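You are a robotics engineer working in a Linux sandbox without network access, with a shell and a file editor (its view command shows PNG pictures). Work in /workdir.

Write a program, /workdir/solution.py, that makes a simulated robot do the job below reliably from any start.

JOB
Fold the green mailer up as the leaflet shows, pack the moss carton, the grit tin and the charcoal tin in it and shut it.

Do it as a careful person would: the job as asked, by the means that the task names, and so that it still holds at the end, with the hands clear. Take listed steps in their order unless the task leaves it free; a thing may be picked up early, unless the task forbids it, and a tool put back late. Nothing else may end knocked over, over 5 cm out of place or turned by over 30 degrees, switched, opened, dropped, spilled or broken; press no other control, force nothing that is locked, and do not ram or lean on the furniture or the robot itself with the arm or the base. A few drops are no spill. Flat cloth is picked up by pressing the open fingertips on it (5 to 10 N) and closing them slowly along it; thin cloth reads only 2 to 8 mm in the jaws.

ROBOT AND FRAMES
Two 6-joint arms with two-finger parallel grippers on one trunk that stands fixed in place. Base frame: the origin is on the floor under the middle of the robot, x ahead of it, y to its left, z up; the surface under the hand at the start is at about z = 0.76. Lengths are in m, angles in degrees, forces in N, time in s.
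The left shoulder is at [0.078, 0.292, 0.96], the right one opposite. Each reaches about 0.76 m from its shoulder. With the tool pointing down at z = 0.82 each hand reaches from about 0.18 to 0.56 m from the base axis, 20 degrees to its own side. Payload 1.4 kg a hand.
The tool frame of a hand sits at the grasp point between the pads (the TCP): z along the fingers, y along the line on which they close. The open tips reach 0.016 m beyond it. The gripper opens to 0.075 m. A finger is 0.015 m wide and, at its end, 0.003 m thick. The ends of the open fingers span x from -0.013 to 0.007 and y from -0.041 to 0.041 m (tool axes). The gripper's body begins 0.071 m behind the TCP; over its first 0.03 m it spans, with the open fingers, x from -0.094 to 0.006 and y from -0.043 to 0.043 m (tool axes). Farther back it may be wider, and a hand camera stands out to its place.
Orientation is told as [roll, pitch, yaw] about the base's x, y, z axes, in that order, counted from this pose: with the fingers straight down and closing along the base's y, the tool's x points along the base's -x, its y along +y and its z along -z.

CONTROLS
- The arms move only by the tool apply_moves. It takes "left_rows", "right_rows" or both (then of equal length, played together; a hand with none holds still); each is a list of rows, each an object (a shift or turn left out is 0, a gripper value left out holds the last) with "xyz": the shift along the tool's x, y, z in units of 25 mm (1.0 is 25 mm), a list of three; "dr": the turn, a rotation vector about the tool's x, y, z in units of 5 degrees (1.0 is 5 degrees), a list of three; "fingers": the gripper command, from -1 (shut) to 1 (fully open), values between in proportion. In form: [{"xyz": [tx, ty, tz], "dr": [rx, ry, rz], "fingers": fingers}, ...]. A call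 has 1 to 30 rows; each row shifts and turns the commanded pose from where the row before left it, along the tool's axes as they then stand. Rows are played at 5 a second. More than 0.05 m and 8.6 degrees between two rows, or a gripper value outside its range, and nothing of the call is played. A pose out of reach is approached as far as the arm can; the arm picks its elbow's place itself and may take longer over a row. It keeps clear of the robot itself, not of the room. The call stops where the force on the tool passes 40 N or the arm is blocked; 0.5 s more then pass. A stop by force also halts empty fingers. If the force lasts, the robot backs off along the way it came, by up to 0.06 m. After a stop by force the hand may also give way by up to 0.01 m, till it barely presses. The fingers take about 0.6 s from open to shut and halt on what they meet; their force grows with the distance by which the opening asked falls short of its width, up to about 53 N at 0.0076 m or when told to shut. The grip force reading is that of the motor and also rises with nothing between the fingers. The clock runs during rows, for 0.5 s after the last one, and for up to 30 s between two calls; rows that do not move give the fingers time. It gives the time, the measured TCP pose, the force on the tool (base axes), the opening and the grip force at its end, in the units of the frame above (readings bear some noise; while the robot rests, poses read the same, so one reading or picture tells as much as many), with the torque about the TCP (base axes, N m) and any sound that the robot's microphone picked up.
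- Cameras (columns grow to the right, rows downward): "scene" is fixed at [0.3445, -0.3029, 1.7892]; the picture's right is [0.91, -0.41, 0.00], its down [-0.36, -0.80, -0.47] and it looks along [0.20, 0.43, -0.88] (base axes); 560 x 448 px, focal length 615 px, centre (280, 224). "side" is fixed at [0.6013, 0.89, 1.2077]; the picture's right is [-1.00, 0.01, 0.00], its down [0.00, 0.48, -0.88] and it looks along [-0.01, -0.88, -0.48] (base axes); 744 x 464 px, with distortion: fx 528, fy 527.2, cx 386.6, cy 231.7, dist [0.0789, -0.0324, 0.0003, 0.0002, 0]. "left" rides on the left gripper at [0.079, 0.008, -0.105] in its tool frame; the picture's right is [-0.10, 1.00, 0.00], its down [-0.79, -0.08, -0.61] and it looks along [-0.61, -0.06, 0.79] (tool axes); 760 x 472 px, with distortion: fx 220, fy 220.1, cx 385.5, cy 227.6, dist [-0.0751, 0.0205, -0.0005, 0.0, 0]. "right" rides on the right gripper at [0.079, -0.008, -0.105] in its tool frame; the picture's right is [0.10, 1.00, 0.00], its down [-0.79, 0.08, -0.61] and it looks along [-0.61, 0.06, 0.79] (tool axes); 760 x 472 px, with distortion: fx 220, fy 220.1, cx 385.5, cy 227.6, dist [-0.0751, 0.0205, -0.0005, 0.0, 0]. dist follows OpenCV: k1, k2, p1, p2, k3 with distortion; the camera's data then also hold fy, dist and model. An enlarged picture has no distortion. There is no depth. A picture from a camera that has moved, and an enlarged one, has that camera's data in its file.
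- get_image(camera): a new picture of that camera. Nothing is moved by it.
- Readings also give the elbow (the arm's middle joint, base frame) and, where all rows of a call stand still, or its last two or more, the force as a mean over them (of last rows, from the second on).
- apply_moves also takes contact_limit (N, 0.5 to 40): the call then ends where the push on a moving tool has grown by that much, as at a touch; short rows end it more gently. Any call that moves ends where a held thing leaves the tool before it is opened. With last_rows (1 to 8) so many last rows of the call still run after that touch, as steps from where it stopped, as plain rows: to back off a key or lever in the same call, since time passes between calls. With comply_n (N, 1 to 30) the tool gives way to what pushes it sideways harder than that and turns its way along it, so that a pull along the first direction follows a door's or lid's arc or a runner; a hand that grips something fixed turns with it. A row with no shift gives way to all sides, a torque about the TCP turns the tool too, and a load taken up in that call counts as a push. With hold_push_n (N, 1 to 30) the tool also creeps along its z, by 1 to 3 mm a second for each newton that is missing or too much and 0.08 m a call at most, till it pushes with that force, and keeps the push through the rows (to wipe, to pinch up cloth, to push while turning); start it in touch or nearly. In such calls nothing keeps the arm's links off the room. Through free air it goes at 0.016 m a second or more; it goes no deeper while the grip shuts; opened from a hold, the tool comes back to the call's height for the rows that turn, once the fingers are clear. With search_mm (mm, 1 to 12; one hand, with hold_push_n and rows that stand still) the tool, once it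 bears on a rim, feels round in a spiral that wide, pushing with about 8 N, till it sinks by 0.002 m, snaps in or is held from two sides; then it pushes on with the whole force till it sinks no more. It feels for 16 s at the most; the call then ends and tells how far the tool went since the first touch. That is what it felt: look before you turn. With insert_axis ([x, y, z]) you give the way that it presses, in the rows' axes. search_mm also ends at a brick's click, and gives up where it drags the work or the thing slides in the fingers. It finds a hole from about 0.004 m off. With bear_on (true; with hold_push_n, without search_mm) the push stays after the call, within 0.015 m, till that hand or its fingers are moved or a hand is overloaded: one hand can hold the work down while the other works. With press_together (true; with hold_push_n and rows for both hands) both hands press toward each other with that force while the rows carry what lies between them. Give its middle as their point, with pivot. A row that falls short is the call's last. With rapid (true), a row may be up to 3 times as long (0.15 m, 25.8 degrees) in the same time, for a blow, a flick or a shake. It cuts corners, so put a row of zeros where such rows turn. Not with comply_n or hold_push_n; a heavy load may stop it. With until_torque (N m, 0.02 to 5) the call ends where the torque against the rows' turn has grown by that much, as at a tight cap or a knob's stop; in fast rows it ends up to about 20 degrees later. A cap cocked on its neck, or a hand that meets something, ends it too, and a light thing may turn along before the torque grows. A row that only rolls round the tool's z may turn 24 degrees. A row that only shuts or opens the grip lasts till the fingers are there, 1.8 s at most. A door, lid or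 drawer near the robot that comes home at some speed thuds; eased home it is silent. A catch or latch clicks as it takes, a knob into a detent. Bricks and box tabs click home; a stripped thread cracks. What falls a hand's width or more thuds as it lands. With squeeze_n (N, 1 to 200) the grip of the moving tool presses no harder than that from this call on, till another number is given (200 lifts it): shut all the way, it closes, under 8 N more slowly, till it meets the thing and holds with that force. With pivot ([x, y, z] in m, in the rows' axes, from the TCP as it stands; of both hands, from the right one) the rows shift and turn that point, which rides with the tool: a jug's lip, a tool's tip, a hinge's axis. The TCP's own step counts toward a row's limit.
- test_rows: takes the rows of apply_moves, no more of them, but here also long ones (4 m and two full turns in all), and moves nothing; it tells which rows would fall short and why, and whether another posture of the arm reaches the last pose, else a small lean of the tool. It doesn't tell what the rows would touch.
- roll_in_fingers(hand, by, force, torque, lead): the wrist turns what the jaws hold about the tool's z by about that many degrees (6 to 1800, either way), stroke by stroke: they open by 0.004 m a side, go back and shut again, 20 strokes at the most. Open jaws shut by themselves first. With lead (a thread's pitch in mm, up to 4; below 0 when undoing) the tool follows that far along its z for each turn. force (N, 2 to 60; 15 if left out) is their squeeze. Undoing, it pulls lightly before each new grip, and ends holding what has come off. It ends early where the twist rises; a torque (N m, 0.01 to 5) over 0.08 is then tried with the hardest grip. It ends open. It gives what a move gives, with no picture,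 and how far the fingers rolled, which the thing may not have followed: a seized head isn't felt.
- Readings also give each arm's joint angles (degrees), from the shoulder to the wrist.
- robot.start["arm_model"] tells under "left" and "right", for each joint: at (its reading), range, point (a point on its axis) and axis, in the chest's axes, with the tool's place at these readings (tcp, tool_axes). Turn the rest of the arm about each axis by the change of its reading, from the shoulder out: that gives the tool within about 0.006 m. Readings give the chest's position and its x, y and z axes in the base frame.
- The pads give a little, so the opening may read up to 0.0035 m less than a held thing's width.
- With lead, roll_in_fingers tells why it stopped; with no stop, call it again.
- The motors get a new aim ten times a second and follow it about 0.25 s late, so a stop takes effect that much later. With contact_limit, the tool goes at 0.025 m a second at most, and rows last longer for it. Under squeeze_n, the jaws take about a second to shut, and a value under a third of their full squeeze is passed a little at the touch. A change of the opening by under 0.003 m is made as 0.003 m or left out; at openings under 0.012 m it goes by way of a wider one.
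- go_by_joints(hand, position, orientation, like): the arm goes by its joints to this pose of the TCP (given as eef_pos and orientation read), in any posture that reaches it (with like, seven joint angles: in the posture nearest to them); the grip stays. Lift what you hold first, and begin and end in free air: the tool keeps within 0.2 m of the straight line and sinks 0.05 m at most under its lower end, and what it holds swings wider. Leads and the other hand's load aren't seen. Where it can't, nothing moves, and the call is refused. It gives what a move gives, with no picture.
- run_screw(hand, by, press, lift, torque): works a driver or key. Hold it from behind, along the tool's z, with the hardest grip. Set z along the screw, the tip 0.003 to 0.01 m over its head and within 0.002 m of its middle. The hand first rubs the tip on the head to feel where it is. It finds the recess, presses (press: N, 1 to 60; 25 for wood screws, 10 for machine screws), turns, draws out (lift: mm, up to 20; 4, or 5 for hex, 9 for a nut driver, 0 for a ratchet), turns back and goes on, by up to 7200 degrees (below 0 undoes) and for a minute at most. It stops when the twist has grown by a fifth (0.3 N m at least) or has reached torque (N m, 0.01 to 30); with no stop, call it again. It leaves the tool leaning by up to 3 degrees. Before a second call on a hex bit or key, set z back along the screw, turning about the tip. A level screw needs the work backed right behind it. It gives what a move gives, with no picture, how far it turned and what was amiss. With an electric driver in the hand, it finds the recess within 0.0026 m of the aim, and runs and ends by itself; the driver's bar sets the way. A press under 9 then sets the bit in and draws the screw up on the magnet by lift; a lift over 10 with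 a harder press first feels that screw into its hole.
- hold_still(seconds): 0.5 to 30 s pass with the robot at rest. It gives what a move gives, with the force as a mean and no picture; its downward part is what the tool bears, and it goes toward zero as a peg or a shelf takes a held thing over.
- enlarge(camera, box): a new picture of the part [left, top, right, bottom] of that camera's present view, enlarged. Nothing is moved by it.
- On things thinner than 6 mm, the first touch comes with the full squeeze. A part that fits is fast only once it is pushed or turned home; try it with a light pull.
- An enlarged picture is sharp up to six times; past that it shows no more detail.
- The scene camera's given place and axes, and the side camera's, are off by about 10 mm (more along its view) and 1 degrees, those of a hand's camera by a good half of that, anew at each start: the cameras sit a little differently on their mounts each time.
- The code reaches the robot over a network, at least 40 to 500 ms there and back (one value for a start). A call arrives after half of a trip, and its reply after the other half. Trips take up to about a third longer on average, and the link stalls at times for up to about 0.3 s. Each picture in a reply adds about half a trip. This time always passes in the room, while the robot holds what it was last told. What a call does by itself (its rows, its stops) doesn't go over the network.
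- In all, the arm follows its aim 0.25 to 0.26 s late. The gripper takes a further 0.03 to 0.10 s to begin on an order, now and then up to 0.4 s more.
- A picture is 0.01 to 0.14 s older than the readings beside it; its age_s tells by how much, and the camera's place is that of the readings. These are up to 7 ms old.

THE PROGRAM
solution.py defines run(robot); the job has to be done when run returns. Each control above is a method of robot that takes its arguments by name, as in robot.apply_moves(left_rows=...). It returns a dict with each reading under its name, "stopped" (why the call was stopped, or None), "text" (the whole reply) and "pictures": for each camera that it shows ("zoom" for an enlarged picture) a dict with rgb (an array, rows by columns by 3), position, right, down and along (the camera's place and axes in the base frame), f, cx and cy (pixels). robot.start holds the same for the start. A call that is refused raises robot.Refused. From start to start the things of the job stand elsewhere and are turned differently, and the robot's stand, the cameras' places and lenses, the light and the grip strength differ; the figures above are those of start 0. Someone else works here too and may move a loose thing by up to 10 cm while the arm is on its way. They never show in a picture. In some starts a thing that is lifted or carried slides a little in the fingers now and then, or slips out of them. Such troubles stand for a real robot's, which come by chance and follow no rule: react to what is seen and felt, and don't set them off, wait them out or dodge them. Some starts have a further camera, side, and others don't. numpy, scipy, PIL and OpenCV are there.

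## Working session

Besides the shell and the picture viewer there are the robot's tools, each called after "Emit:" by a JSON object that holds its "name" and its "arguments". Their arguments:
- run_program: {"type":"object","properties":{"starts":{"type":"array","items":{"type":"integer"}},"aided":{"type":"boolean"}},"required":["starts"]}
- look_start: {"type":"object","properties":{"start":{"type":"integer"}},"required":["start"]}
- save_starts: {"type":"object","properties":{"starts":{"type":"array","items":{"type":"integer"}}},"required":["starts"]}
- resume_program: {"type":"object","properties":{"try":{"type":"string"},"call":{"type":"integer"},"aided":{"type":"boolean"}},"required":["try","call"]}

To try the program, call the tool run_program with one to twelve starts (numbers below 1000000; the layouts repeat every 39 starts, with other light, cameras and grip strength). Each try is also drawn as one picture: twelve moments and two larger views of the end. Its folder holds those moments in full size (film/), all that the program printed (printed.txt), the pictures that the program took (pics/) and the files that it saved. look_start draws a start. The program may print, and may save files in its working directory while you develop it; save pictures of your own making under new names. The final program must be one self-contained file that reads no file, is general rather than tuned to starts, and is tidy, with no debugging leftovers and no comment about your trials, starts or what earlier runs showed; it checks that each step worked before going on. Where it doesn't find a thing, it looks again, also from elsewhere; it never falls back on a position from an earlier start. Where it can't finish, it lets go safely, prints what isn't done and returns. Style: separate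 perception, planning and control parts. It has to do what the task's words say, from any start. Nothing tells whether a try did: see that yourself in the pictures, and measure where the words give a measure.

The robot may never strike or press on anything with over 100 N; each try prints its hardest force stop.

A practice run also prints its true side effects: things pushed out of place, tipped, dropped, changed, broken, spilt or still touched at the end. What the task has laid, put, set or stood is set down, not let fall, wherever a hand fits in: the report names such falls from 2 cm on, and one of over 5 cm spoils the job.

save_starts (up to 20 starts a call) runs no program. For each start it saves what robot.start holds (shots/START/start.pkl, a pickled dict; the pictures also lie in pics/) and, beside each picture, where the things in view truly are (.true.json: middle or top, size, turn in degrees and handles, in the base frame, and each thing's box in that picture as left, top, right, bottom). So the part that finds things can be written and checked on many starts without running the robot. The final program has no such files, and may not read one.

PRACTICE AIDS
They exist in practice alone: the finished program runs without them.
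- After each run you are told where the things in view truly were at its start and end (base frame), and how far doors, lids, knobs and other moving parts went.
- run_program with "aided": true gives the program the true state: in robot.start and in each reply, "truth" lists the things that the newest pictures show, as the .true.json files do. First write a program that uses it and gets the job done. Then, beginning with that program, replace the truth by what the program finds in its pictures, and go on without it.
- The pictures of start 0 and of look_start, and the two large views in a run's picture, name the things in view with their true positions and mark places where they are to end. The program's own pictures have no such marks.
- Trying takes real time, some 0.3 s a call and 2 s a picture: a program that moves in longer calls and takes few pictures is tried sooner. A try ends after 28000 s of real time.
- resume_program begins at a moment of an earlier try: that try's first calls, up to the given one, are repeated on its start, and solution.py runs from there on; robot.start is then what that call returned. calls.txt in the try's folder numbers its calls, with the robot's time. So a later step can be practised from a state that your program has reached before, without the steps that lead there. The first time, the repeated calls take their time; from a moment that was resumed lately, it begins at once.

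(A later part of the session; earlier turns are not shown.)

```bash
cd /workdir; ./lg 064_start15 103 175; echo; ./lg 064_start1 118 170; echo ; for s in 4 7 9 20; do grep -A22 "== lift the lid" runs/064_start$s/log.txt | grep -v "KEY\|TXT" | grep LOOK | cut -c1-130; done
```

```text
103 173s LOOK ag0.81 [404 240] -4 e0.9/0.3 mv4 FR=77
== set the mailer where both hands reach it 103 173s
105 let_go r [12 -45 3] e[1 -2 -1] P[-0.0 0.6 -0.7] op 0.0
106 let_go r [12 -45 23] e[0 -3 -9] P[-0.2 0.2 -0.3] op 0.0
110 187s LOOK ag0.86 [403 240] -4 e0.5/0.2 mv1 FR=78
115 grip r [-64 -30 37] e[-1 0 1] P[0.1 0.2 -0.4] op 31.9
117 run r [-63 -30 37] e[4 2 -1] P[-0.3 0.1 -0.7] op 2.2
118 run r [-63 -30 37] e[4 2 -1] P[-0.6 -0.2 0.0] op 2.2
120 let_go r [-69 -30 86] e[2 -3 -5] P[-0.8 -0.6 2.1] op 32.1
123 205s LOOK ag0.97 [397 224] 11 e0.7/-0.4 mv3 FR=78
== lift the lid 123 205s
127 211s LOOK ag0.92 [397 224] 11 e0.7/-0.4 mv0 FR=78
132 grip r [-64 -30 37] e[1 1 2] P[-0.3 -0.1 0.2] op 32.1
134 run r [-63 -30 37] e[1 1 2] P[-0.0 0.2 -0.3] op 2.4
136 tilt r [-63 -30 37] e[1 2 2] P[0.4 1.1 -1.5] op 2.4
137 lift_back l [240 44 -25] e[6 10 -1] P[0.9 -3.3 -3.5] op 49.9
138 tilt r [-63 -30 37] e[2 -5 3] P[-0.0 0.6 -0.5] op 2.4
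140 let_go r [-68 -30 86] e[3 -2 -5] P[-0.5 -0.2 0.8] op 32.3
142 lift_back r [-25 -65 3] e[-2 1 2] P[-0.9 -0.5 -14] op 0.0
145 244s LOOK ag0.86 [400 212] 8 e0.8/-0.3 mv16 FR=78 BA=5 LI=4
147 run l [227 100 71] e[0 1 2] P[0.4 -0.4 -0.5] op 49.9
148 let_go r [-25 -65 3] e[1 -2 0] P[-0.0 0.2 -0.1] op 0.0
149 let_go r [-25 -65 23] e[2 -4 -9] P[-0.3 0.1 0.2] op 0.0
154 258s LOOK ag0.55 [414 205] -1 e2.0/-0.4 mv33 TILT6 FR=85(77) BA=13(21)
== lift the lid 154 258s
159 272s LOOK ag0.57 [423 212] 0 e10.8/0.1 mv12 TILT17 FR=81(77) BA=-13(22) LI=20? lbe=-3(0) lw=3? rbe=-3?
163 280s LOOK ag0.66 [412 206] -1 e2.9/-0.0 mv14 TILT17 FR=82(76) BA=4(22)
FAILED 163 Moved('the mailer has been moved') ['lift_back', 'grip', 'approach']
RECOVER 163
168 284s LOOK ag0.68 [412 206] -1 e2.9/0.0 mv0 TILT17 FR=103(76) BA=4(22)
174 290s LOOK ag0.53 [409 147] 13 e6.4/-0.3 mv80 TILT28 FR=97(77) lfe=6(-0)
== set the mailer where both hands reach it 174 290s

120 191s LOOK ag0.95 [395 48] 11 e1.1/-0.5 mv5 FR=71
== lift the lid 120 191s
124 196s LOOK ag0.86 [395 48] 11 e1.1/-0.5 mv0 FR=71?
128 203s LOOK ag0.95 [395 48] 11 e1.2/-0.5 mv0 FR=71
129 grip r [-68 -30 36] e[-1 2 3] P[0.2 0.0 -0.5] op 32.4
131 run r [-63 -30 37] e[-2 3 3] P[0.3 -0.3 -0.3] op 2.3
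133 tilt r [-63 -30 37] e[2 1 3] P[-0.1 0.5 0.2] op 2.3
134 lift_back l [240 44 -25] e[-2 0 3] P[-0.3 0.5 0.0] op 49.9
135 tilt r [-63 -30 37] e[3 -1 4] P[-0.5 -0.2 0.4] op 2.3
137 let_go r [-72 -30 85] e[0 -2 -2] P[-0.2 -0.1 0.6] op 32.4
139 lift_back r [-10 -65 3] e[-1 1 2] P[1.3 0.1 -17] op 0.0
142 227s LOOK ag0.82 [402 44] 10 e0.5/-0.4 mv10 FR=71 BA=5 LI=5
144 run l [227 100 73] e[-2 0 -4] P[-0.8 1.0 1.1] op 49.9
145 let_go r [-10 -65 3] e[0 0 1] P[0.9 0.6 -1.8] op 0.0
146 let_go r [-10 -65 23] e[0 0 -3] P[-0.4 -0.2 1.1] op 0.0
149 240s LOOK ag0.79 [405 43] 9 e0.7/0.0 mv6 FR=71 BA=31
== raise the back wall 149 240s
153 244s LOOK ag0.77 [405 43] 9 e0.9/0.0 mv0 FR=71 BA=31
154 press_on r [-15 -150 3] e[1 -1 0] P[-0.0 -0.6 -15] op 0.0
157 248s LOOK ag0.80 [405 43] 9 e0.7/0.0 mv0 FR=71 BA=30?
160 run l [-80 50 124] e[4 0 4] P[0.6 -2.4 -2.0] op 49.9
161 run l [-80 50 124] e[5 0 6] P[2.3 -5 -5] op 49.9
163 run l [131 100 170] e[0 0 -2] P[-0.5 0.5 0.8] op 49.9
166 273s LOOK ag0.80 [404 43] 9 e0.5/0.2 mv1 FR=71 BA=76?
== stand the front wall upright 166 273s
168 run l [-6 25 19] e[-12 -2 16] P[3.3 0.8 -7] op 0.0
169 run l [-6 25 19] e[-17 -2 23] P[4.8 1.5 -11] op 0.0

102 216s LOOK ag0.91 [416  47] 12 e0.9/-0.5 mv0  FR=76
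106 225s LOOK ag0.93 [416  47] 12 e0.8/-0.5 mv0  FR=76
120 257s LOOK ag0.81 [420  40] 10 e0.5/0.2 mv12  FR=76 BA=6 LI=3
127 274s LOOK ag0.78 [433  35] 2 e0.7/-0.3 mv31  FR=76 BA=30
131 281s LOOK ag0.78 [433  35] 2 e0.9/-0.3 mv0  FR=76 BA=30
135 287s LOOK ag0.79 [433  35] 2 e1.0/-0.3 mv0  FR=76 BA=30
144 316s LOOK ag0.77 [435  34] 1 e0.2/-0.1 mv4  FR=76 BA=77?
117 184s LOOK ag0.91 [417  99] 13 e1.1/0.3 mv0  FR=73
121 190s LOOK ag0.95 [417  98] 13 e1.1/0.3 mv0  FR=73
135 213s LOOK ag0.92 [423  90] 11 e1.4/0.2 mv14  FR=77 BA=6 LI=4
142 226s LOOK ag0.84 [435  83] 2 e1.3/0.0 mv30  FR=75 BA=32
146 233s LOOK ag0.83 [435  83] 2 e1.3/-0.0 mv0  FR=75 BA=32
150 238s LOOK ag0.84 [435  83] 2 e1.5/-0.0 mv0  FR=75 BA=32
158 262s LOOK ag0.89 [444  80] -1 e1.2/-0.0 mv15  FR=75 BA=78? ri=3
119 182s LOOK ag0.95 [417 109] 11 e0.5/0.6 mv0  FR=76
123 188s LOOK ag0.96 [417 109] 11 e0.5/0.6 mv0  FR=77
100 160s LOOK ag0.93 [412 109] 12 e0.3/-0.5 mv0  FR=79
104 166s LOOK ag0.96 [412 110] 12 e0.1/-0.5 mv0  FR=79
118 190s LOOK ag0.83 [417 103] 10 e0.1/-0.4 mv12  FR=79 BA=5 LI=4
125 204s LOOK ag0.86 [429  99] 2 e0.4/0.0 mv27  FR=79 BA=32
129 209s LOOK ag0.81 [429  98] 2 e0.2/0.0 mv0  FR=79 BA=31
133 213s LOOK ag0.81 [430  98] 2 e0.3/0.0 mv0  FR=78 BA=31
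141 237s LOOK ag0.86 [430  98] 2 e0.2/-0.3 mv1  FR=79 BA=76?
```

```bash
cd /workdir; ./lg 064_start20 216 307
```

```text
216 364s LOOK ag0.89 [434 99] 2 e0.9/-0.1 mv0 FR=90 BA=64? lfe=81 lbe=75 rfe=73 rbe=78 ri=3
== raise the right side wall 216 364s
217 tilt l [-58 45 37] e[0 -1 1] P[0.3 -0.3 -1.7] op 2.5
219 tilt l [-58 45 37] e[2 1 0] P[-0.3 -0.0 1.0] op 2.5
220 raise_side r [0 -194 -61] e[2 -2 3] P[0.1 1.3 -0.7] op 0.0
221 tilt l [-58 45 37] e[0 1 2] P[0.2 -0.3 -1.2] op 2.5
222 bear_down l [-58 45 37] e[0 2 2] P[-0.2 -0.6 -14] op 2.5
223 raise_side r [0 -175 55] e[0 1 -3] P[-0.0 -0.5 0.3] op 0.0
224 tilt l [-56 45 37] e[2 1 4] P[0.3 -1.1 -2.4] op 2.5
225 bear_down l [-56 45 37] e[3 2 2] P[-0.4 -0.5 -13] op 2.5
228 386s LOOK ag0.85 [435 100] 2 e0.7/0.1 mv2 FR=90 BA=65 lfe=80 lbe=75 rfe=84 rbe=77 ro=37 rt=4
== lock the right inner wall 228 386s
231 roll_over r [20 -56 70] e[1 -1 4] P[0.7 0.4 -3.9] op 41.7 | box [-0.6 -0.2] 0 FR=89 BA=65 lfe=80 lbe=76 rfe=90 rbe=98 ro=90 rt=63 ri=31
232 let_go l [-56 45 37] e[1 1 1] P[-0.1 -0.3 -0.3] op 2.5
234 let_go l [-55 45 87] e[-2 2 -3] P[-0.2 0.4 1.8] op 32.5
237 402s LOOK ag0.89 [435 100] 2 e0.6/0.2 mv0 FR=90 BA=65 lfe=80 lbe=75 rfe=90 rbe=91(98) ro=90 rt=64 ri=31
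241 406s LOOK ag0.83 [435 100] 2 e0.9/0.2 mv0 FR=88 BA=65 lfe=80? lbe=76 rfe=90 rbe=92(98) ro=90 rt=66(63) ri=29(32)
242 grip l [42 99 47] e[0 1 3] P[0.2 -0.1 -0.9] op 32.5
244 run l [21 91 35] e[5 -1 7] P[0.3 0.0 -0.7] op 2.0
245 bear_down l [21 91 35] e[6 -2 8] P[0.4 0.2 -9] op 2.2
248 415s LOOK ag0.72 [442 101] 3 e1.1/-0.4 mv8 TILT1 FR=86? BA=91? lfe=80 lbe=88 rfe=92 rbe=91 ro=92(87) rt=69 ri=30(33) rw=0(-3)
250 roll_over r [20 -72 22] e[8 1 12] P[1.1 -0.8 -3.4] op 27.7 | box [-1.5 0.1] 1 lfe=80 lbe=89 rfe=89 rbe=89 ro=88 rt=77 ri=81
252 latch r [20 -90 16] e[7 1 14] P[0.6 0.6 -1.8] op 8.7 | box [-0.5 0] 1 lfe=80 lbe=89 rfe=90 rbe=90 ro=90 rt=70 ri=110
255 latch r [-39 -89 70] e[4 1 8] P[0.4 0.7 -2.2] op 12.6 | box [-0.5 0] 1 lfe=80 lbe=89 rfe=90 rbe=90 ro=90 rt=69 ri=108
257 latch r [-39 -89 70] e[4 4 3] P[0.0 0.1 -18] op 12.9 | box [-0.5 0] 1 BA=91 lfe=80 lbe=89 rfe=90 rbe=90 ro=90 rt=70 ri=107
261 latch r [-39 -89 70] e[4 4 2] P[0.0 0.1 -25] op 12.9 | box [-0.4 1] 1 BA=91 lfe=80 lbe=89 rfe=90 rbe=90 ro=90 rt=70 ri=107
263 latch r [-39 -89 70] e[3 1 1] P[-1.3 -0.6 0.8] op 12.9 | box [-0.4 1] 1 BA=91 lfe=80 lbe=89 rfe=90 rbe=90 ro=90 rt=70 ri=107
265 latch r [-39 -89 70] e[3 4 2] P[0.2 0.1 -23] op 12.9 | box [-0.4 1] 1 BA=91 lfe=80 lbe=89 rfe=90 rbe=90 ro=90 rt=70 ri=107
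269 latch r [-39 -89 70] e[3 5 2] P[0.4 0.2 -26] op 12.6 | box [-0.4 1] 1 BA=91 lfe=80 lbe=89 rfe=90 rbe=90 ro=90 rt=70 ri=109
271 latch r [-39 -89 70] e[2 2 1] P[-1.2 -0.7 0.9] op 12.9 | box [-0.4 1] 1 BA=91 lfe=80 lbe=89 rfe=90 rbe=90 ro=90 rt=69 ri=107
273 latch r [-39 -89 70] e[4 4 2] P[-0.4 -0.1 -12] op 12.9 | box [-0.4 1] 1 BA=91 lfe=80 lbe=89 rfe=90 rbe=90 ro=90 rt=70 ri=107
277 latch r [-39 -89 70] e[3 4 2] P[-0.0 0.0 -25] op 12.9 | box [-0.4 1] 1 BA=91 lfe=80 lbe=89 rfe=90 rbe=90 ro=90 rt=70 ri=107
279 latch r [-39 -89 70] e[2 2 1] P[-0.7 -0.6 0.6] op 12.9 | box [-0.4 1] 1 BA=91 lfe=80 lbe=89 rfe=90 rbe=90 ro=90 rt=69 ri=107
281 latch r [-39 -89 70] e[4 5 3] P[0.6 0.3 -21] op 12.9 | box [-1.4 1.1] 1 BA=91 lfe=80 lbe=89 rfe=90 rbe=90 ro=90 rt=70 ri=107
285 latch r [-39 -89 70] e[3 4 2] P[0.5 0.3 -26] op 12.6 | box [-1.4 1.1] 1 BA=91 lfe=80 lbe=89 rfe=90 rbe=90 ro=90 rt=70 ri=109
287 latch r [-39 -89 70] e[2 2 1] P[-0.5 -0.5 0.1] op 12.9 | box [-0.4 1] 1 BA=91 lfe=80 lbe=89 rfe=90 rbe=90 ro=90 rt=69 ri=107
289 latch r [-39 -89 70] e[3 4 3] P[0.1 0.0 -15] op 12.6 | box [-1.4 1.1] 1 BA=91 lfe=80 lbe=89 rfe=90 rbe=90 ro=90 rt=70 ri=107
293 latch r [-39 -89 70] e[3 4 2] P[0.5 0.3 -26] op 12.9 | box [-1.4 1.1] 1 BA=91 lfe=79 lbe=89 rfe=90 rbe=90 ro=90 rt=70 ri=107
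295 latch r [-39 -89 70] e[2 2 2] P[-0.0 -0.2 -0.4] op 12.9 | box [-1.4 1.1] 1 BA=91 lfe=79 lbe=89 rfe=90 rbe=90 ro=90 rt=69 ri=107
297 latch r [-39 -89 70] e[2 4 2] P[0.7 0.3 -24] op 12.9 | box [-1.4 1.1] 1 BA=91 lfe=79 lbe=89 rfe=90 rbe=90 ro=90 rt=70 ri=107
301 latch r [-39 -89 70] e[2 4 2] P[0.6 0.2 -26] op 12.6 | box [-1.4 1.1] 1 BA=91 lfe=79 lbe=89 rfe=90 rbe=90 ro=90 rt=70 ri=109
303 latch r [-39 -89 70] e[2 2 1] P[-0.9 -0.7 0.7] op 12.9 | box [-1.4 1.1] 1 BA=91 lfe=79 lbe=89 rfe=90 rbe=90 ro=90 rt=69 ri=109
305 latch r [20 -90 16] e[2 3 2] P[-0.5 -0.4 0.6] op 30.0 | box [-1.4 1.1] 1 BA=91 lfe=79 lbe=89 rfe=89 rbe=90 ro=89 rt=67 ri=99
307 roll_over r [20 -90 86] e[-6 -2 -9] P[-0.8 -0.6 2.5] op 30.0 | box [-2.4 1.2] 0 lfe=79 lbe=90 rfe=86 rbe=88 ro=66 rt=43 ri=67
FAILED 307 Trouble('the tabs have not clicked into their slots') ['roll_over']
RECOVER 307
```

```bash
cd /workdir; ls runs | tail -30 | tr '\n' ' '; grep -v "KEY\|TXT" runs/054*/log.txt | head -90 | cut -c1-200
```

```text
050_start22 051_start22 052_start22 053_start22 054_start22 055_start22 056_start22 057_start22 058_start22 059_start22 061_start0 061_start11 061_start15 061_start20 061_start7 062_start1 062_start11 062_start15 062_start20 062_start5 062_start9 063_start1 064_start0 064_start1 064_start11 064_start15 064_start20 064_start4 064_start7 064_start9 == right_side 174 356s
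   175 l [-58.  45.  37.] err [-0.5 -1.1  2.3] P [ 0.9 -1.4 -3.8] op 2.5
   177 l [-58.  45.  37.] err [-0.1 -0.6 -0.3] P [-0.2  0.7  4.1] op 2.5
   178 r [   0. -194.  -61.] err [-0.2 -0.6 -2.5] P [ 0.2  0.6 -0.2] op 0.0
   179 l [-58.  45.  37.] err [ 0.4 -0.   2.6] P [ 0.1 -0.4 -1.3] op 2.5
   180 l [-58.  45.  37.] err [2.  0.5 3.2] P [ -0.2  -0.9 -14. ] op 2.5
   181 r [   0. -175.   55.] err [-0.7  2.9  2.9] P [-0.3 -1.4  0.7] op 0.0
   182 l [-56.  45.  37.] err [ 1.5 -2.   3.8] P [-0.3  0.6  1.9] op 2.5
   183 l [-56.  45.  37.] err [ 3.3 -1.6  3. ] P [ -0.6   0.3 -11. ] op 2.5
186 379s LOOK [412.  75.] 9 tilt 0 FR=89 BA=64 lfe=77 lbe=76 rfe=84 rbe=75 ro=41 ?LI,TU,li,lw,rw
== right_over 186 379s
   188 r [ 20. -56.  70.] err [-0.1  0.8  2.2] P [ 0.7  0.1 -4.4] op 44.0
   189 l [-56.  45.  37.] err [ 1.5 -1.7  2.6] P [-0.1  0.1  0.6] op 2.5
   191 l [-55.  45.  87.] err [-1.5 -1.1 -0.8] P [-0.1  1.   2.6] op 32.5
194 394s LOOK [412.  75.] 9 tilt 0 FR=89 BA=64 lfe=77 lbe=76 rfe=90 rbe=98 ro=90 rt=62 ri=34 ?TU,lo,lt,li,lw
   196 l [42. 98. 47.] err [ 0.3 -0.7  5.2] P [ 0.6 -0.4 -2.4] op 32.5
   198 l [21. 91. 35.] err [ 2.5 -1.8  5.3] P [ 0.8 -0.1 -0.8] op 2.0
   199 l [21. 91. 35.] err [ 3.1 -2.8  6.1] P [  1.4  -0.2 -10.1] op 2.0
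202 407s LOOK [414.  75.] 8 tilt 0 FR=89 BA=92 lfe=77 lbe=90 rfe=89 rbe=89 ro=86 rt=70 ri=36 ?LI,TU,li
   203 r [ 20. -72.  22.] err [5.3 0.8 7.5] P [ 1.9 -0.9 -4.6] op 27.5
204 over tip [ 25.3 -70.9  29.2] P [ 1.9 -0.9 -4.6] op 27.5 g 0.6 box [0. 0.] 0 FR=89 BA=92 rfe=89 rbe=90 ro=89 rt=76 ri=85 tab 64.9
   205 r [ 20. -90.  16.] err [ 4.5  1.9 10. ] P [ 1.4  0.4 -3.1] op 8.5
206 pinch tip [ 24.5 -88.   26. ] P [ 1.4  0.4 -3.1] op 8.5 g 54.9 box [0.1 1. ] 1 FR=89 BA=91 rfe=90 rbe=90 ro=90 rt=74 ri=106 tab 86.9
   208 r [-39. -91.  70.] err [2.1 1.3 1.6] P [ 0.2  0.2 -1.3] op 12.5
   209 r [-39. -91.  70.] err [2.3 2.3 2.6] P [ -0.2  -0.6 -19.3] op 12.5
210 load tip [ 22.8 -87.6  20.2] P [  2.   -0.8 -14.9] op 12.5 g 0.1 box [0.1 1. ] 1 FR=89 BA=91 rfe=90 rbe=90 ro=90 rt=82 ri=98 tab 85.7
   211 r [-39. -91.  70.] err [1.7 1.5 1.7] P [ -1.2  -1.1 -25.2] op 12.5
212 press tip [ 22.1 -88.5  19.2] P [  1.9  -1.4 -19.5] op 12.5 g 0.2 box [0.1 1. ] 1 FR=89 BA=91 rfe=90 rbe=90 ro=90 rt=90 ri=90 tab 86.9
   213 r [ 20. -90.  16.] err [ 0.3  2.3 -0.7] P [ 0.2 -0.2 -0.5] op 29.5
   214 r [ 20. -90.  86.] err [-1.7  0.7 -4.6] P [-0.2 -0.2  0.5] op 29.5
   215 l [21. 91. 35.] err [ 2.5 -1.5  5.2] P [ 2.  -0.5 -3.3] op 2.0
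   217 l [18. 91. 84.] err [-2.6  0.3 -1.3] P [ 1.7 -0.3 -2.4] op 32.0
== left_side 218 433s
222 433s LOOK [413.  76.] 8 tilt 0 FR=88 BA=91 lfe=77 lbe=76 rfe=90 rbe=90 ro=90 rt=89 ri=90 ?lfe,lo,lt,li,lw
   224 r [  0. -90.  32.] err [1.6 0.  2.7] P [ 0.3  0.2 -1. ] op 39.5
   226 r [ -0. -90.  32.] err [1.5 4.1 1. ] P [ 1.7 -0.1 -3.2] op 8.8
230 442s LOOK [409. -49.] 0 tilt 0 FR=88 BA=91 lfe=77 lbe=76 rfe=90 rbe=90 ro=90 rt=89 ri=91 ?TU,lbe,lo,lt,li,lw
   232 r [ -0. -90.  32.] err [1.1 3.  0.9] P [0.  0.2 0.3] op 8.8
   233 l [  0. 194. -58.] err [1.  0.6 4.5] P [-0.2 -0.1 -0.4] op 0.0
   234 r [ -0. -90.  32.] err [-0.   1.3  1.3] P [ 0.1 -0.2 -0.2] op 8.8
   235 r [ -0. -90.  32.] err [0.3 1.7 2.7] P [  1.6  -0.3 -15.9] op 8.8
   236 l [ -0. 175.  55.] err [-3.2 -0.6 -3. ] P [-0.3  1.   0.8] op 0.0
240 459s LOOK [410. -54.] -1 tilt 0 FR=88 BA=87 lfe=82 lbe=76 lo=37 rfe=90 rbe=90 ro=90 rt=90 ri=91 ?LI,TU,lbe,lw
== left_over 240 459s
   242 l [20. 56. 70.] err [-1.   3.1  0.1] P [ 1.6 -1.2 -5.2] op 41.5
245 469s LOOK [410. -54.] -1 tilt 0 FR=88 BA=87 lfe=90 lbe=90 lo=90 lt=86 li=11 rfe=90 rbe=90 ro=90 rt=90 ri=91 ?LI,TU,rw
   246 l [20. 72. 22.] err [ 5.2 -0.9  9.3] P [ 2.1  0.6 -4.6] op 27.0
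247 over tip [25.2 70.9 31. ] P [ 2.1  0.6 -4.6] op 27.0 g 0.7 box [0. 0.] -0 FR=88 BA=87 lfe=90 lbe=90 lo=90 lt=99 li=59 tab 61.3
   248 l [20. 90. 16.] err [ 3.6 -5.9 13.7] P [ 0.5  0.5 -0.6] op 20.8 ['DRIFT', 'left', array([-3.9,  6.8,  5.7])]
249 pinch tip [23.6 84.  29.7] P [ 0.5  0.5 -0.6] op 20.8 g 52.3 box [1. 0.] -0 FR=87 BA=87 lfe=89 lbe=89 lo=89 lt=96 li=66 tab 66.3
   250 l [20. 90.  9.] err [ 4.9 -1.   9.3] P [ 1.2 -1.  -4.8] op 8.5
251 deep tip [24.9 88.9 18.3] P [ 1.2 -1.  -4.8] op 8.5 g 55.0 box [ 1. -2.] -1 FR=87 BA=86 lfe=90 lbe=90 lo=90 lt=69 li=111 tab 87.0
   253 l [-39.  90.  70.] err [ 4.1 -2.7  2.8] P [ 0.1 -0.  -0.5] op 13.0
   254 l [-39.  90.  70.] err [ 4.7 -3.8  2.8] P [ -1.1   0.5 -17.9] op 13.0
255 load tip [25.9 85.4 21.2] P [  0.3   1.1 -12.1] op 13.0 g 3.0 box [ 1. -2.] -1 FR=88 BA=86 lfe=90 lbe=90 lo=90 lt=70 li=106 tab 81.9
257 shut tip [25.9 87.  21.3] P [  0.4   0.9 -12.3] op 8.8 g 28.6 box [ 1. -2.] -1 FR=87 BA=87 lfe=90 lbe=90 lo=90 lt=70 li=110 tab 86.9
   259 l [-39.  90.  70.] err [ 3.8 -3.3  2.7] P [ -0.8   0.4 -25.7] op 12.5
260 press tip [24.9 86.2 21. ] P [  1.3   1.2 -17.6] op 12.5 g 0.0 box [ 1. -2.] -1 FR=87 BA=87 lfe=90 lbe=90 lo=90 lt=70 li=108 tab 85.0
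   261 l [-39.  90.  70.] err [ 0.4 -1.3  0.7] P [ 0.6 -0.2 -0.9] op 12.7
   262 l [-39.  90.  70.] err [ 1.  -1.4  2.2] P [  0.4  -0.  -24.4] op 12.7
263 load tip [21.2 88.4 19.4] P [  2.1   0.9 -16.6] op 12.7 g 0.9 box [ 1. -2.] -0 FR=87 BA=87 lfe=90 lbe=90 lo=90 lt=70 li=109 tab 84.9
265 shut tip [21.6 88.4 18.9] P [  1.2   1.2 -15.2] op 8.8 g 35.3 box [ 1. -2.] -0 FR=87 BA=87 lfe=90 lbe=90 lo=90 lt=76 li=104 tab 86.8
   267 l [-39.  90.  70.] err [ 0.8 -2.7  0.5] P [ -0.2   0.6 -25.3] op 12.5
268 press tip [21.  86.7 17.8] P [  1.8   1.4 -17.5] op 12.5 g 0.1 box [ 1. -2.] -0 FR=88 BA=89 lfe=90 lbe=90 lo=90 lt=90 li=90 tab 86.5
   269 l [20. 90. 16.] err [ 0.5 -2.6  0.1] P [ 0.7 -0.  -0.8] op 30.5
   270 l [20. 90. 86.] err [-1.4 -1.3 -1.9] P [ 1.1 -0.2 -1.1] op 30.5
   271 r [ -0. -90.  32.] err [ 0.8 -0.4  1. ] P [ 2.   0.6 -4.4] op 8.8
   273 r [ -0. -90.  82.] err [-1.4 -0.3 -2.2] P [ 0.5  0.2 -1.4] op 39.8
280 513s LOOK [411. -55.] -1 tilt 0 FR=89 BA=89 lfe=90 lbe=90 lo=90 lt=90 li=90 rfe=90 rbe=90 ro=90 rt=89 ri=91 ?lfe,lbe,li,lw
== pack 280 513s
   283 r [ -14. -261.   13.] err [0.8 1.2 1. ] P [-0.6 -0.1  1.4] op 65.8
   285 r [ -14. -261.   63.] err [-4.   3.  -3.2] P [-1.6 -0.4  5.4] op 45.0 ['DRIFT', 'right', array([-4.3, -1.7,  6.5])]
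292 528s LOOK [411. -55.] -1 tilt 0 FR=89 BA=89 lfe=90 lbe=90 lo=90 lt=90 li=90 rfe=90 rbe=90 ro=90 rt=89 ri=91 ?lfe,lbe,li,lw
    goods ('moss', array([  4.6, -32.9,  88. ]), 0, 0)
   293 r [  4. -34.  13.] err [-0.4  1.5  1.4] P [ 1.3  0.2 -3. ] op 45.0
   294 r [  4. -34.  10.] err [-1.   0.5  1.7] P [ 1.   0.1 -3.7] op 45.0
   296 r [  4. -34.  90.] err [-1.8 -0.3 -3.5] P [-0.4 -0.1  1.3] op 51.0
302 538s LOOK [411. -55.] -1 tilt 0 FR=89 BA=89 lfe=90 lbe=90 lo=90 lt=90 li=90 rfe=90 rbe=90 ro=90 rt=89 ri=91 ?lfe,lbe,li,lw
    goods ('moss', array([  2.6, -34. ,  13. ]), 0, 0)
   304 r [ -41. -184.   13.] err [0.9 1.6 1.2] P [-0.1  0.1  0.2] op 62.0
   306 r [ -41. -184.   63.] err [-5.   0.5 -4.3] P [-1.6 -0.6  5.8] op 41.8
312 553s LOOK [411. -55.] -1 tilt 0 FR=89 BA=89 lfe=90 lbe=90 lo=90 lt=90 li=89 rfe=90 rbe=90 ro=90 rt=89 ri=91 ?TU,rfe,rbe,rw
    goods ('moss', array([  2.6, -34. ,  13. ]), 0, 0) ('grit', array([-0.5, 27. , 84. ]), 0, 1)
   313 r [ 4. 27. 13.] err [-2.7  1.1 -0.3] P [ 1.2  0.2 -2.5] op 41.8
   314 r [ 4.  2. 10.] err [-1.   4.2  1.5] P [ 1.4 -0.1 -5. ] op 41.8
   316 r [ 4.  2. 90.] err [-2.2  0.9 -4. ] P [-0.1 -0.2  0.6] op 46.7
321 563s LOOK [411. -56.] -1 tilt 0 FR=89 BA=89 lfe=90 lbe=90 lo=90 lt=90 li=89 rfe=90 rbe=90 ro=90 rt=89 ri=91 ?TU,lw,rfe,rbe,rw
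    goods ('moss', array([  4.9, -49.9,  13. ]), 6, 0) ('grit', array([ 2.9,  5.1, 12. ]), 1, 0)
   323 r [  12. -338.   13.] err [1.1 2.4 2.3] P [-0.1 -0.5 -0.2] op 70.7
   325 r [  12. -338.   63.] err [-3.6  1.5 -4.2] P [0.1 0.4 1.8] op 49.5
```

```bash
cd /workdir; ./lg 064_start4 176 232; echo; ./lg 064_start7 232 246; echo; ./lg 064_start9 232 246; echo;  ./lg 064_start1 241 256
```

```text
176 395s LOOK ag0.86 [436 35] 1 e0.2/-0.0 mv0 FR=90 BA=74 lfe=77 ro=-4(0) rt=3
== turn the left back ear in 176 395s
178 run l [39 61 31] e[0 1 4] P[1.1 -1.4 -1.3] op 0.0
179 run l [39 61 31] e[0 1 2] P[1.4 -1.6 -1.2] op 0.0
181 run l [30 112 34] e[-2 0 -1] P[-1.3 1.1 1.3] op 0.0
184 412s LOOK ag0.90 [436 35] 1 e0.2/-0.1 mv0 FR=90 BA=66 lfe=78 lbe=79 ro=-4(0) rt=3
== turn the right front ear in 184 412s
186 let_go r [-56 -45 37] e[1 1 2] P[-0.2 -0.3 0.6] op 2.3
188 let_go r [-54 -45 87] e[-3 0 -4] P[-0.3 -1.5 3.4] op 32.4
192 430s LOOK ag0.91 [436 35] 1 e0.2/-0.0 mv0 FR=84? BA=65? lfe=78 lbe=80 ro=-4? rt=4
196 438s LOOK ag0.90 [436 35] 1 e0.2/-0.0 mv0 FR=84 BA=66 lfe=78 lbe=78 ro=-3(0) rt=4?
197 grip l [-60 45 37] e[1 -1 4] P[0.4 -0.8 -1.7] op 32.0
199 run l [-56 45 37] e[1 -1 4] P[-0.2 0.1 0.6] op 2.3
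200 bear_down l [-56 45 37] e[3 -1 5] P[0.0 -0.4 -13] op 2.3
203 449s LOOK ag0.91 [438 35] 1 e1.1/0.3 mv3 FR=90 BA=66 lfe=78 lbe=78 ro=-3(0) rt=4? ri=3?
205 run r [-32 -61 27] e[1 0 1] P[-0.5 1.3 -0.9] op 0.0
207 run r [-22 -112 27] e[0 1 -3] P[-0.7 -1.2 1.1] op 0.0
210 465s LOOK ag0.88 [439 35] 1 e0.7/0.4 mv0 FR=90 BA=66 lfe=77 lbe=78 rfe=77 rt=4 ri=3
== turn the right back ear in 210 465s
212 run r [43 -61 33] e[2 -1 2] P[1.8 1.8 -1.7] op 0.0
213 run r [43 -61 33] e[1 0 2] P[1.7 1.4 -1.4] op 0.0
215 run r [34 -112 37] e[-1 1 -3] P[-1.1 -1.1 1.0] op 0.0
218 482s LOOK ag0.88 [438 35] 1 e0.4/-0.6 mv0 FR=90 BA=65? lfe=78 lbe=78 rfe=72 rbe=79 rt=3
== raise the right side wall 218 482s
219 tilt l [-58 45 37] e[1 -2 4] P[0.9 -1.3 -4.4] op 2.3
221 tilt l [-58 45 37] e[1 0 0] P[-0.2 0.1 1.5] op 2.3
222 raise_side r [0 -194 -61] e[0 0 0] P[0.1 0.5 -0.8] op 0.0
223 tilt l [-58 45 37] e[1 0 4] P[0.4 -0.9 -2.6] op 2.3
224 bear_down l [-58 45 37] e[3 0 5] P[0.3 -1.1 -15] op 2.3
225 raise_side r [0 -175 55] e[-2 0 -3] P[-0.4 -0.9 1.2] op 0.0
226 tilt l [-56 45 37] e[2 -1 5] P[-0.2 -0.0 0.2] op 2.3
227 bear_down l [-56 45 37] e[4 -1 5] P[-0.1 -0.5 -13] op 2.3
230 512s LOOK ag0.82 [440 36] 2 e1.3/-0.3 mv3 FR=90 BA=66 lfe=77 lbe=78 rfe=77 rbe=79 ro=32(11) rt=5(57) ri=3
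== lock the right inner wall 230 512s

232 390s LOOK ag0.90 [446 80] -1 e1.1/0.2 mv0 FR=90 BA=66? lfe=77 lbe=73 rfe=71 rbe=73 ri=3
== raise the right side wall 232 390s
233 tilt l [-58 45 37] e[2 -1 2] P[0.9 -1.1 -4.7] op 2.3
235 tilt l [-58 45 37] e[2 0 -1] P[-0.4 0.1 1.7] op 2.3
236 raise_side r [0 -194 -61] e[2 -2 3] P[0.2 1.4 -0.8] op 0.0
237 tilt l [-58 45 37] e[1 0 2] P[0.1 -0.4 -1.1] op 2.3
238 bear_down l [-58 45 37] e[2 2 3] P[0.1 -1.2 -16] op 2.3
239 raise_side r [0 -175 55] e[-2 0 -4] P[-0.3 -0.7 1.0] op 0.0
240 tilt l [-57 45 37] e[1 1 2] P[-0.2 -0.2 0.0] op 2.3
241 bear_down l [-57 45 37] e[3 1 3] P[-0.4 -0.4 -13] op 2.3
244 414s LOOK ag0.76 [447 83] 0 e0.7/-0.3 mv3 FR=90 BA=67 lfe=77 lbe=73 rfe=79 rbe=72 ro=30(9) rt=6(59) ri=7(3)
== lock the right inner wall 244 414s

232 378s LOOK ag0.88 [442 92] -1 e0.7/0.2 mv0 FR=90 BA=65? lfe=78 lbe=71 rfe=74 rbe=75
== raise the right side wall 232 378s
233 tilt l [-58 45 37] e[2 -2 2] P[0.2 -0.1 -1.8] op 2.5
235 tilt l [-58 45 37] e[2 0 0] P[-0.7 0.5 3.1] op 2.4
236 raise_side r [0 -194 -61] e[2 -2 2] P[0.5 1.8 -0.8] op 0.0
237 tilt l [-58 45 37] e[1 0 2] P[-0.1 -0.1 -0.8] op 2.4
238 bear_down l [-58 45 37] e[2 1 4] P[-0.5 -0.6 -14] op 2.4
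239 raise_side r [0 -175 55] e[0 2 -3] P[-0.3 -1.1 1.0] op 0.0
240 tilt l [-57 45 37] e[1 0 4] P[-0.3 0.2 1.0] op 2.5
241 bear_down l [-57 45 37] e[3 1 4] P[-0.7 -0.3 -13] op 2.5
244 401s LOOK ag0.86 [442 95] 0 e0.7/-0.1 mv4 FR=90 BA=65 lfe=77 lbe=71 rfe=83 rbe=74 ro=37 rt=7(15) ri=8(2)
== lock the right inner wall 244 401s

241 399s LOOK ag0.89 [407 46] 9 e1.0/-0.5 mv0 FR=90 BA=64? lfe=75 lbe=76 rfe=75 rbe=78
== raise the right side wall 241 399s
242 tilt l [-58 45 37] e[0 0 3] P[1.1 -2.2 -6] op 2.3
244 tilt l [-58 45 37] e[1 1 0] P[-0.9 0.8 3.5] op 2.3
245 raise_side r [0 -194 -61] e[-1 -4 -2] P[0.2 1.7 -0.7] op 0.0
246 tilt l [-58 45 37] e[0 2 3] P[0.6 -1.6 -4.0] op 2.3
247 bear_down l [-58 45 37] e[2 1 4] P[0.3 -1.6 -16] op 2.3
248 raise_side r [0 -175 55] e[0 -1 0] P[0.1 -0.1 0.9] op 0.0
249 tilt l [-57 45 37] e[2 0 2] P[-0.3 -0.2 -0.3] op 2.3
250 bear_down l [-57 45 37] e[4 1 4] P[-0.3 -1.0 -14] op 2.3
253 424s LOOK ag0.81 [409 47] 10 e1.1/-0.0 mv3 FR=90 BA=65 lfe=74 lbe=76 rfe=75 rbe=78 ro=36(11) rt=3(60) ri=4
== lock the right inner wall 253 424s
256 roll_over r [20 -56 70] e[-17 -8 -16] P[2.4 1.0 -3.5] op 44.1 | box [0.7 -0.8] 0 FR=89 BA=65 lfe=74 lbe=75 rfe=75 rbe=78 ro=9 rt=55 ri=2
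```

```bash
cd /workdir; cat src/b_per2.py; grep -n "class Edges" -A75 src/b_per.py
```

```text
class Slabs:
    """The panels as solids between planes, for casting rays at the mailer."""

    def __init__(self):
        count = 2 + max(len(panel.outline) for panel in PANELS.values())
        rows = []
        for panel in PANELS.values():
            middles = (panel.outline + np.roll(panel.outline, -1, 0)) / 2 + 0.0006 * panel.normals
            cut = np.min([other.outside(middles) for other in PANELS.values()], 0) > 0
            planes = np.r_[[[*Z, CARD / 2, 0], [*-Z, CARD / 2, 0]], np.c_[panel.normals, panel.reach, cut]]
            rows.append(planes[np.arange(count) % len(planes)])
        rows = np.stack(rows, 1)
        self.normals, self.reach, self.cut = rows[..., :3], rows[..., 3], rows[..., 4] > 0

    def cast(self, mailer, eye, targets):
        """For rays to targets: the share of the way to the first panel, that panel, and if it shows green."""
        frames = np.array(list(mailer.frames.values()))
        normals = rotate(frames, self.normals)
        gaps = (self.reach + (normals * (frames[:, :3, 3] - eye)).sum(-1)).astype(np.float32)
        rates = normals.astype(np.float32) @ (targets - eye).astype(np.float32).T + 1e-12
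        shares = gaps[..., None] / rates
        entries = np.where(rates < 0, shares, -1)
        entry, leave = entries.max(0), np.where(rates > 0, shares, np.inf).min(0)
        entry[(entry > leave) | (entry < 0)] = np.inf
        panel, rays = entry.argmin(0), np.arange(len(targets))
        share = entry[panel, rays]
        return share, panel, np.isfinite(share) & ~self.cut[entries[:, panel, rays].argmax(0), panel]


SLABS = Slabs()


class Borders:
    """The places in a picture at which a model of the mailer has green card next to something else."""

    SPOT = 4  # pixels within which borders count as one

    def __init__(self, view, pose, mailer, radius, among=slice(None)):
        eye = pose[:3, 3]
        index = np.arange(len(EDGES.points))[among]
        far = index[EDGES.cut[index] & ~EDGES.slot[index]]
        far, index = np.arange(len(index) + len(far)) >= len(index), np.r_[index, far]
        frames = np.array(list(mailer.frames.values()))[EDGES.panel[index]]
        facing = np.sign(((eye - frames[:, :3, 3]) * frames[:, :3, 2]).sum(1))
        local = EDGES.points[index] + np.where(far, -facing, facing)[:, None] * Z * CARD / 2
        points = carry(frames, local)
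        seen = view.sees(points, pose) & (unit(points - eye) @ pose[:3, 2] > 0.4)
        index, far, frames, local, points = (part[seen] for part in (index, far, frames, local, points))
        tangents = rotate(frames, np.cross(Z, EDGES.normals[index]))
        across = np.cross(points - eye, tangents)
        slant = norm(across) / norm(points - eye)
        across *= np.where((across * rotate(frames, EDGES.normals[index])).sum(1) < 0, -1, 1)[:, None]
        across *= 1.6 / view.focal[0] / np.maximum(slant, 0.3)[:, None]
        share, panel, green = (part.reshape(3, -1) for part in SLABS.cast(
            mailer, eye, np.r_[points, points - across, points + across]))
        green[2] &= ~(EDGES.slot[index] & (panel[2] == 0))
        own = np.where(green[1], panel[1], panel[2]) == EDGES.panel[index]
        keep = (share[0] > 1 - 0.002 / norm(points - eye)) & (green[1] != green[2]) & ~(far & own) & (slant > 0.3)
        outward = unit(across) * np.where(green[1], 1, -1)[:, None]
        self.panel, self.local = EDGES.panel[index][keep], local[keep]
        self.normal = self.pixels = np.zeros((0, 2))
        self.found = np.zeros(0, bool)
        if keep.any():
            profiles = Profiles(view, pose, points[keep], tangents[keep], outward[keep], radius)
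            inside = profiles.read(view.greenness, -2)
            fits = (inside > 0.2) & (profiles.read(view.greenness, 1.3) < 0.75 * inside)
            contrast = profiles.fall(view.excess) / np.exp(profiles.read(view.light, 0).mean(1, keepdims=True))
            self.pixels, strength = profiles.best(np.sqrt(np.maximum(contrast, 0)) * fits)
            self.normal, self.found = profiles.normal, (strength > 0.2) & view.framed(self.pixels)

    def misses(self, view, pose, mailer):
        """By how many pixels a state of the mailer misses the borders that were found."""
        frames = np.array(list(mailer.frames.values()))[self.panel]
        return ((view.pixels(carry(frames, self.local), pose) - self.pixels) * self.normal).sum(1)[self.found]

    def support(self, view, pose, mailer, tolerance):
        """The numbers of spots in the picture that bear a border out, and of those that should show one."""
        shown = view.pixels(carry(np.array(list(mailer.frames.values()))[self.panel], self.local), pose)
        spots = np.round(np.where(self.found[:, None], self.pixels, shown) / self.SPOT) @ [1, 1j]
        spots, index = np.unique(spots, return_inverse=True)
        borne_out = np.zeros(len(spots))
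        np.maximum.at(borne_out, index[self.found], np.exp(-(self.misses(view, pose, mailer) / tolerance) ** 2 / 2))
        return borne_out.sum(), len(spots)


def family(name):
    """A panel and all that hang on it."""
    return [name, *(member for child, panel in PANELS.items() if panel.parent == name for member in family(child))]


class Sighting:
    """A state of the mailer, fitted to pictures, and how well it agrees with them."""

    def __init__(self, views, mailer):
        self.views, self.mailer, self.poses = views, mailer, [view.pose for view in views]
        self.doubt, self.score, self.agreement = {}, 0., 0.

    def evidence(self, mailer, radius, among=slice(None)):
        """The numbers of borders that the pictures bear out, and of those that they should show."""
        return np.sum([Borders(view, pose, mailer, radius, among).support(view, pose, mailer, radius / 2)
                       for view, pose in zip(self.views, self.poses)], 0)

    def scan(self, name, low, high):
        """Try a crease at all angles in a range; the whole mailer's borders decide among the best ones."""
        def merit(state, among=slice(None)):
            surprise = min(abs(state.angles[name] - self.mailer.angles[name]) / 5, 6)
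            return self.evidence(state, 7, among) @ [1, -0.3] - surprise

        own = np.flatnonzero(np.isin(EDGES.panel, [list(PANELS).index(member) for member in family(name)]))
        states = [self.mailer.folded({name: angle}) for angle in np.arange(low, high + 1, 4)]
        merits = np.array([merit(state, own[::1 + len(own) // 110]) for state in states])
        peaks = [states[i] for i in np.argsort(-merits) if merits[i] == merits[max(i - 2, 0):i + 3].max()]
        self.mailer = max([self.mailer, *peaks[:3]], key=merit)

    def refine(self, spreads, place, radii):
        """Fit the pose, the creases and the hand cameras' small errors."""
        start, names = self.mailer, list(spreads)
        spread = np.r_[place, place, 250 * place, list(spreads.values()), np.ravel([view.doubt for view in self.views])]

        def state(x):
            mailer = Mailer(start.pose @ frame(turn(Z, x[2]), [x[0], x[1], 0]), start.angles | {
                name: start.angles[name] + change for name, change in zip(names, x[3:])})
            return mailer, [view.pose @ motion(error) for view, error in zip(self.views, x[3 + len(names):].reshape(-1, 6))]

        def match(x, radius):
            mailer, poses = state(x)
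            borders = [Borders(view, pose, mailer, radius) for view, pose in zip(self.views, poses)]

            def distances(y):
                mailer, poses = state(y)
                return np.concatenate([part.misses(*seen, mailer) for part, *seen in zip(borders, self.views, poses)])

            return distances

        x, information, _ = align(match, spread, radii)
        self.mailer, self.poses = state(x)
        self.doubt = dict(zip(names, np.sqrt(np.diag(np.linalg.inv(information)))[3:]))
        borne_out, shown = self.evidence(self.mailer, 3)
        self.score, self.agreement = borne_out - 0.3 * shown, borne_out / max(shown, 60)


def relocated(view, mailer, shrink=4, border=36):
    """The mailer, shifted and turned to where its outline covers most green in a picture."""
    green = cv2.resize(np.where(view.greenness > 0.2, 1, -1).astype(np.float32), None,
                       fx=1 / shrink, fy=1 / shrink, interpolation=cv2.INTER_AREA)
    centres, radii = view.blockers
    sizes = radii * view.focal[0] / norm(centres - view.pose[:3, 3])
    for pixel, size in zip(np.round(view.pixels(centres) / shrink).astype(int).tolist(), sizes / shrink):
        cv2.circle(green, pixel, int(size + 1), 0, -1)
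    padded = np.pad(green, border)

    def placed(yaw):
        turned = mailer.moved(mailer.pose @ frame(turn(Z, yaw)))
        shape = np.zeros_like(green)
        for name, pose in turned.frames.items():
            corners = (view.pixels(carry(pose, PANELS[name].outline)) + 0.5) / shrink - 0.5
            cv2.fillConvexPoly(shape, np.round(corners * 16).astype(np.int32), 1, shift=4)
        scores = cv2.matchTemplate(padded, shape, cv2.TM_CCORR) - 0.5 * norm(np.moveaxis(
            np.indices((2 * border + 1,) * 2) - border, 0, 2)) - 0.3 * abs(yaw)
        middle = turned.at(20, 0, 50)
        slopes = (view.pixels(middle + 0.01 * np.array([X, Y])) - view.pixels(middle)) / 0.01
        offset = np.array(np.unravel_index(scores.argmax(), scores.shape))[::-1] - border
        return scores.max(), turned.moved(frame(place=[*np.linalg.solve(slopes.T, offset * shrink), 0]) @ turned.pose)

    for yaws in (range(-30, 31, 6), range(-9, 10, 3), (-2, 0, 2)):
        mailer = max(map(placed, yaws), key=lambda result: result[0])[1]
    return mailer


LARGE = ('back', 'lid', 'tuck')


def sight_mailer(views, expected, spreads, ranges):
    """The likeliest state of the mailer; the first view is from above.

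    spreads tell how far creases may be from their expected angles; some may be anywhere in ranges.
    """
    def fitted(start):
        sighting = Sighting(views, start)
        for large, radii in ((True, (16, 11, 7)), (False, (8, 6, 4, 3))):
            for name in ranges:
                if (name in LARGE) == large:
                    sighting.scan(name, *ranges[name])
            sighting.refine({name: spread for name, spread in spreads.items() if name in LARGE or not large},
                            0.008 if large else 0.004, radii)
        return sighting

    best = fitted(expected)
    for start in (best.mailer, expected):
        moved = relocated(views[0], start)
        if norm(moved.at(0, 80) - best.mailer.at(0, 80)) + norm(moved.at(0, -80) - best.mailer.at(0, -80)) > 0.01:
            best = max(best, fitted(expected.moved(moved.pose)), key=lambda sighting: sighting.score)
        if best.agreement > 0.7:
            break
    if norm(best.mailer.pose[:3, 3] - expected.pose[:3, 3]) > 0.005:
        best = max(best, fitted(expected.moved(best.mailer.pose)), key=lambda sighting: sighting.score)
    return best
120:class Edges:
121-    """Points along the outlines of the mailer's panels, as they lie in the blank."""
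122-
123-    def __init__(self, spacing=0.006):
124-        rows = []
125-        for index, (name, panel) in enumerate(PANELS.items()):
126-            for start, end, normal in zip(panel.outline, np.roll(panel.outline, -1, 0), panel.normals):
127-                count = max(1, round(norm(end - start) / spacing))
128-                for share in (np.arange(count) + 0.5) / count:
129-                    point = start + (end - start) * share
130-                    notch = name == 'front' and abs(point[1]) < 0.014 and point[0] < -0.1
131-                    tab = abs(point[1]) > 0.225 and 0.015 < abs(point[0]) < 0.044
132-                    joined = any(other.outside(point + 0.0006 * normal) < 0 for other in PANELS.values())
133-                    if not (notch or tab):
134-                        rows.append((index, joined, *point, *normal))
135-        for u, side, (v, way) in itertools.product((-36, -29.5, -23, 23, 29.5, 36), (1, -1),
136-                                                   ((84.3, 1), (88.9, -1))):
137-            rows.append((0, False, *mm(u, side * v, 0), 0, side * way, 0))
138-        rows = np.array(rows, float)
139-        self.panel, self.cut = rows[:, 0].astype(int), rows[:, 1] == 0
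140-        self.points, self.normals = rows[:, 2:5], rows[:, 5:]
141-        self.slot = np.arange(len(rows)) >= len(rows) - 24
142-
143-    def placed(self, mailer, eye):
144-        """Places, tangents and outward normals on the faces that are turned to the eye."""
145-        frames = np.array(list(mailer.frames.values()))[self.panel]
146-        points, faces = carry(frames, self.points), frames[:, :3, 2]
147-        normals = rotate(frames, self.normals)
148-        lift = np.sign(((eye - points) * faces).sum(1))[:, None] * faces * CARD / 2
149-        return points + lift, np.cross(faces, normals), normals
150-
151-
152-EDGES = Edges()
153-
154-
155-def card_border(view, profiles):
156-    """Where green card gives way to something else."""
157-    inside, beyond = profiles.read(view.greenness, -2.5), profiles.read(view.greenness, 1)
158-    fits = (inside > 0.2) & (beyond < 0.25)
159-    if profiles.radius > 6:
160-        fits &= profiles.read(view.greenness, 5) < 0.15
161-    pixels, strength = profiles.best(profiles.fall(view.excess) * fits)
162-    return pixels, (strength > 8) & view.framed(pixels)
163-
164-
165-def camera_from_blank(view, blank, spread, radii=(36, 24, 14, 8, 5, 3, 3)):
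166-    """The camera's pose that a picture of the flat blank gives, its information and the fit."""
167-    points, tangents, normals = (a[EDGES.cut] for a in EDGES.placed(blank, view.pose[:3, 3]))
168-
169-    def match(x, radius):
170-        pose = view.pose @ motion(x)
171-        profiles = Profiles(view, pose, points, tangents, normals, radius)
172-        pixels, found = card_border(view, profiles)
173-        found &= view.sees(points, pose)
174-        return lambda y: ((view.pixels(points[found], view.pose @ motion(y)) - pixels[found])
175-                          * profiles.normal[found]).sum(1)
176-
177-    x, information, misses = align(match, spread, radii)
178-    pose = view.pose @ motion(x)
179-    return pose, information, (abs(misses) < 1.2).sum() / max(60, view.sees(points, pose).sum())
180-
181-
182-def blank_shift(before, after, blank):
183-    """How far the blank has moved between two pictures from the same camera."""
184-    poses = [camera_from_blank(view, blank, [0.02] * 3 + [1.5] * 3, (24, 14, 8, 5, 3, 2)) for view in (before, after)]
185-    corners = carry(blank.pose, EDGES.points[::20])
186-    pixels = norm(before.pixels(corners, poses[0][0]) - after.pixels(corners, poses[1][0])).mean()
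187-    return np.inf if poses[1][2] < 0.6 * poses[0][2] else pixels * norm(blank.at(0, 0) - before.pose[:3, 3]) / before.focal[0]
188-
189-
190-def green_from_above(view, xs, ys):
191-    """A map of the table: 1 where it is green, -1 where it is wood, 0 where that is not seen."""
192-    rgb, framed = view.from_above(xs, ys)
193-    greenness = np.log((rgb[..., 1] + 8) / (rgb[..., 0] + 8))
194-    green = (greenness > 0.22) & (rgb[..., 1] > rgb[..., 2])
195-    return (framed * (1.0 * green - (greenness < -0.15))).astype(np.float32)
```

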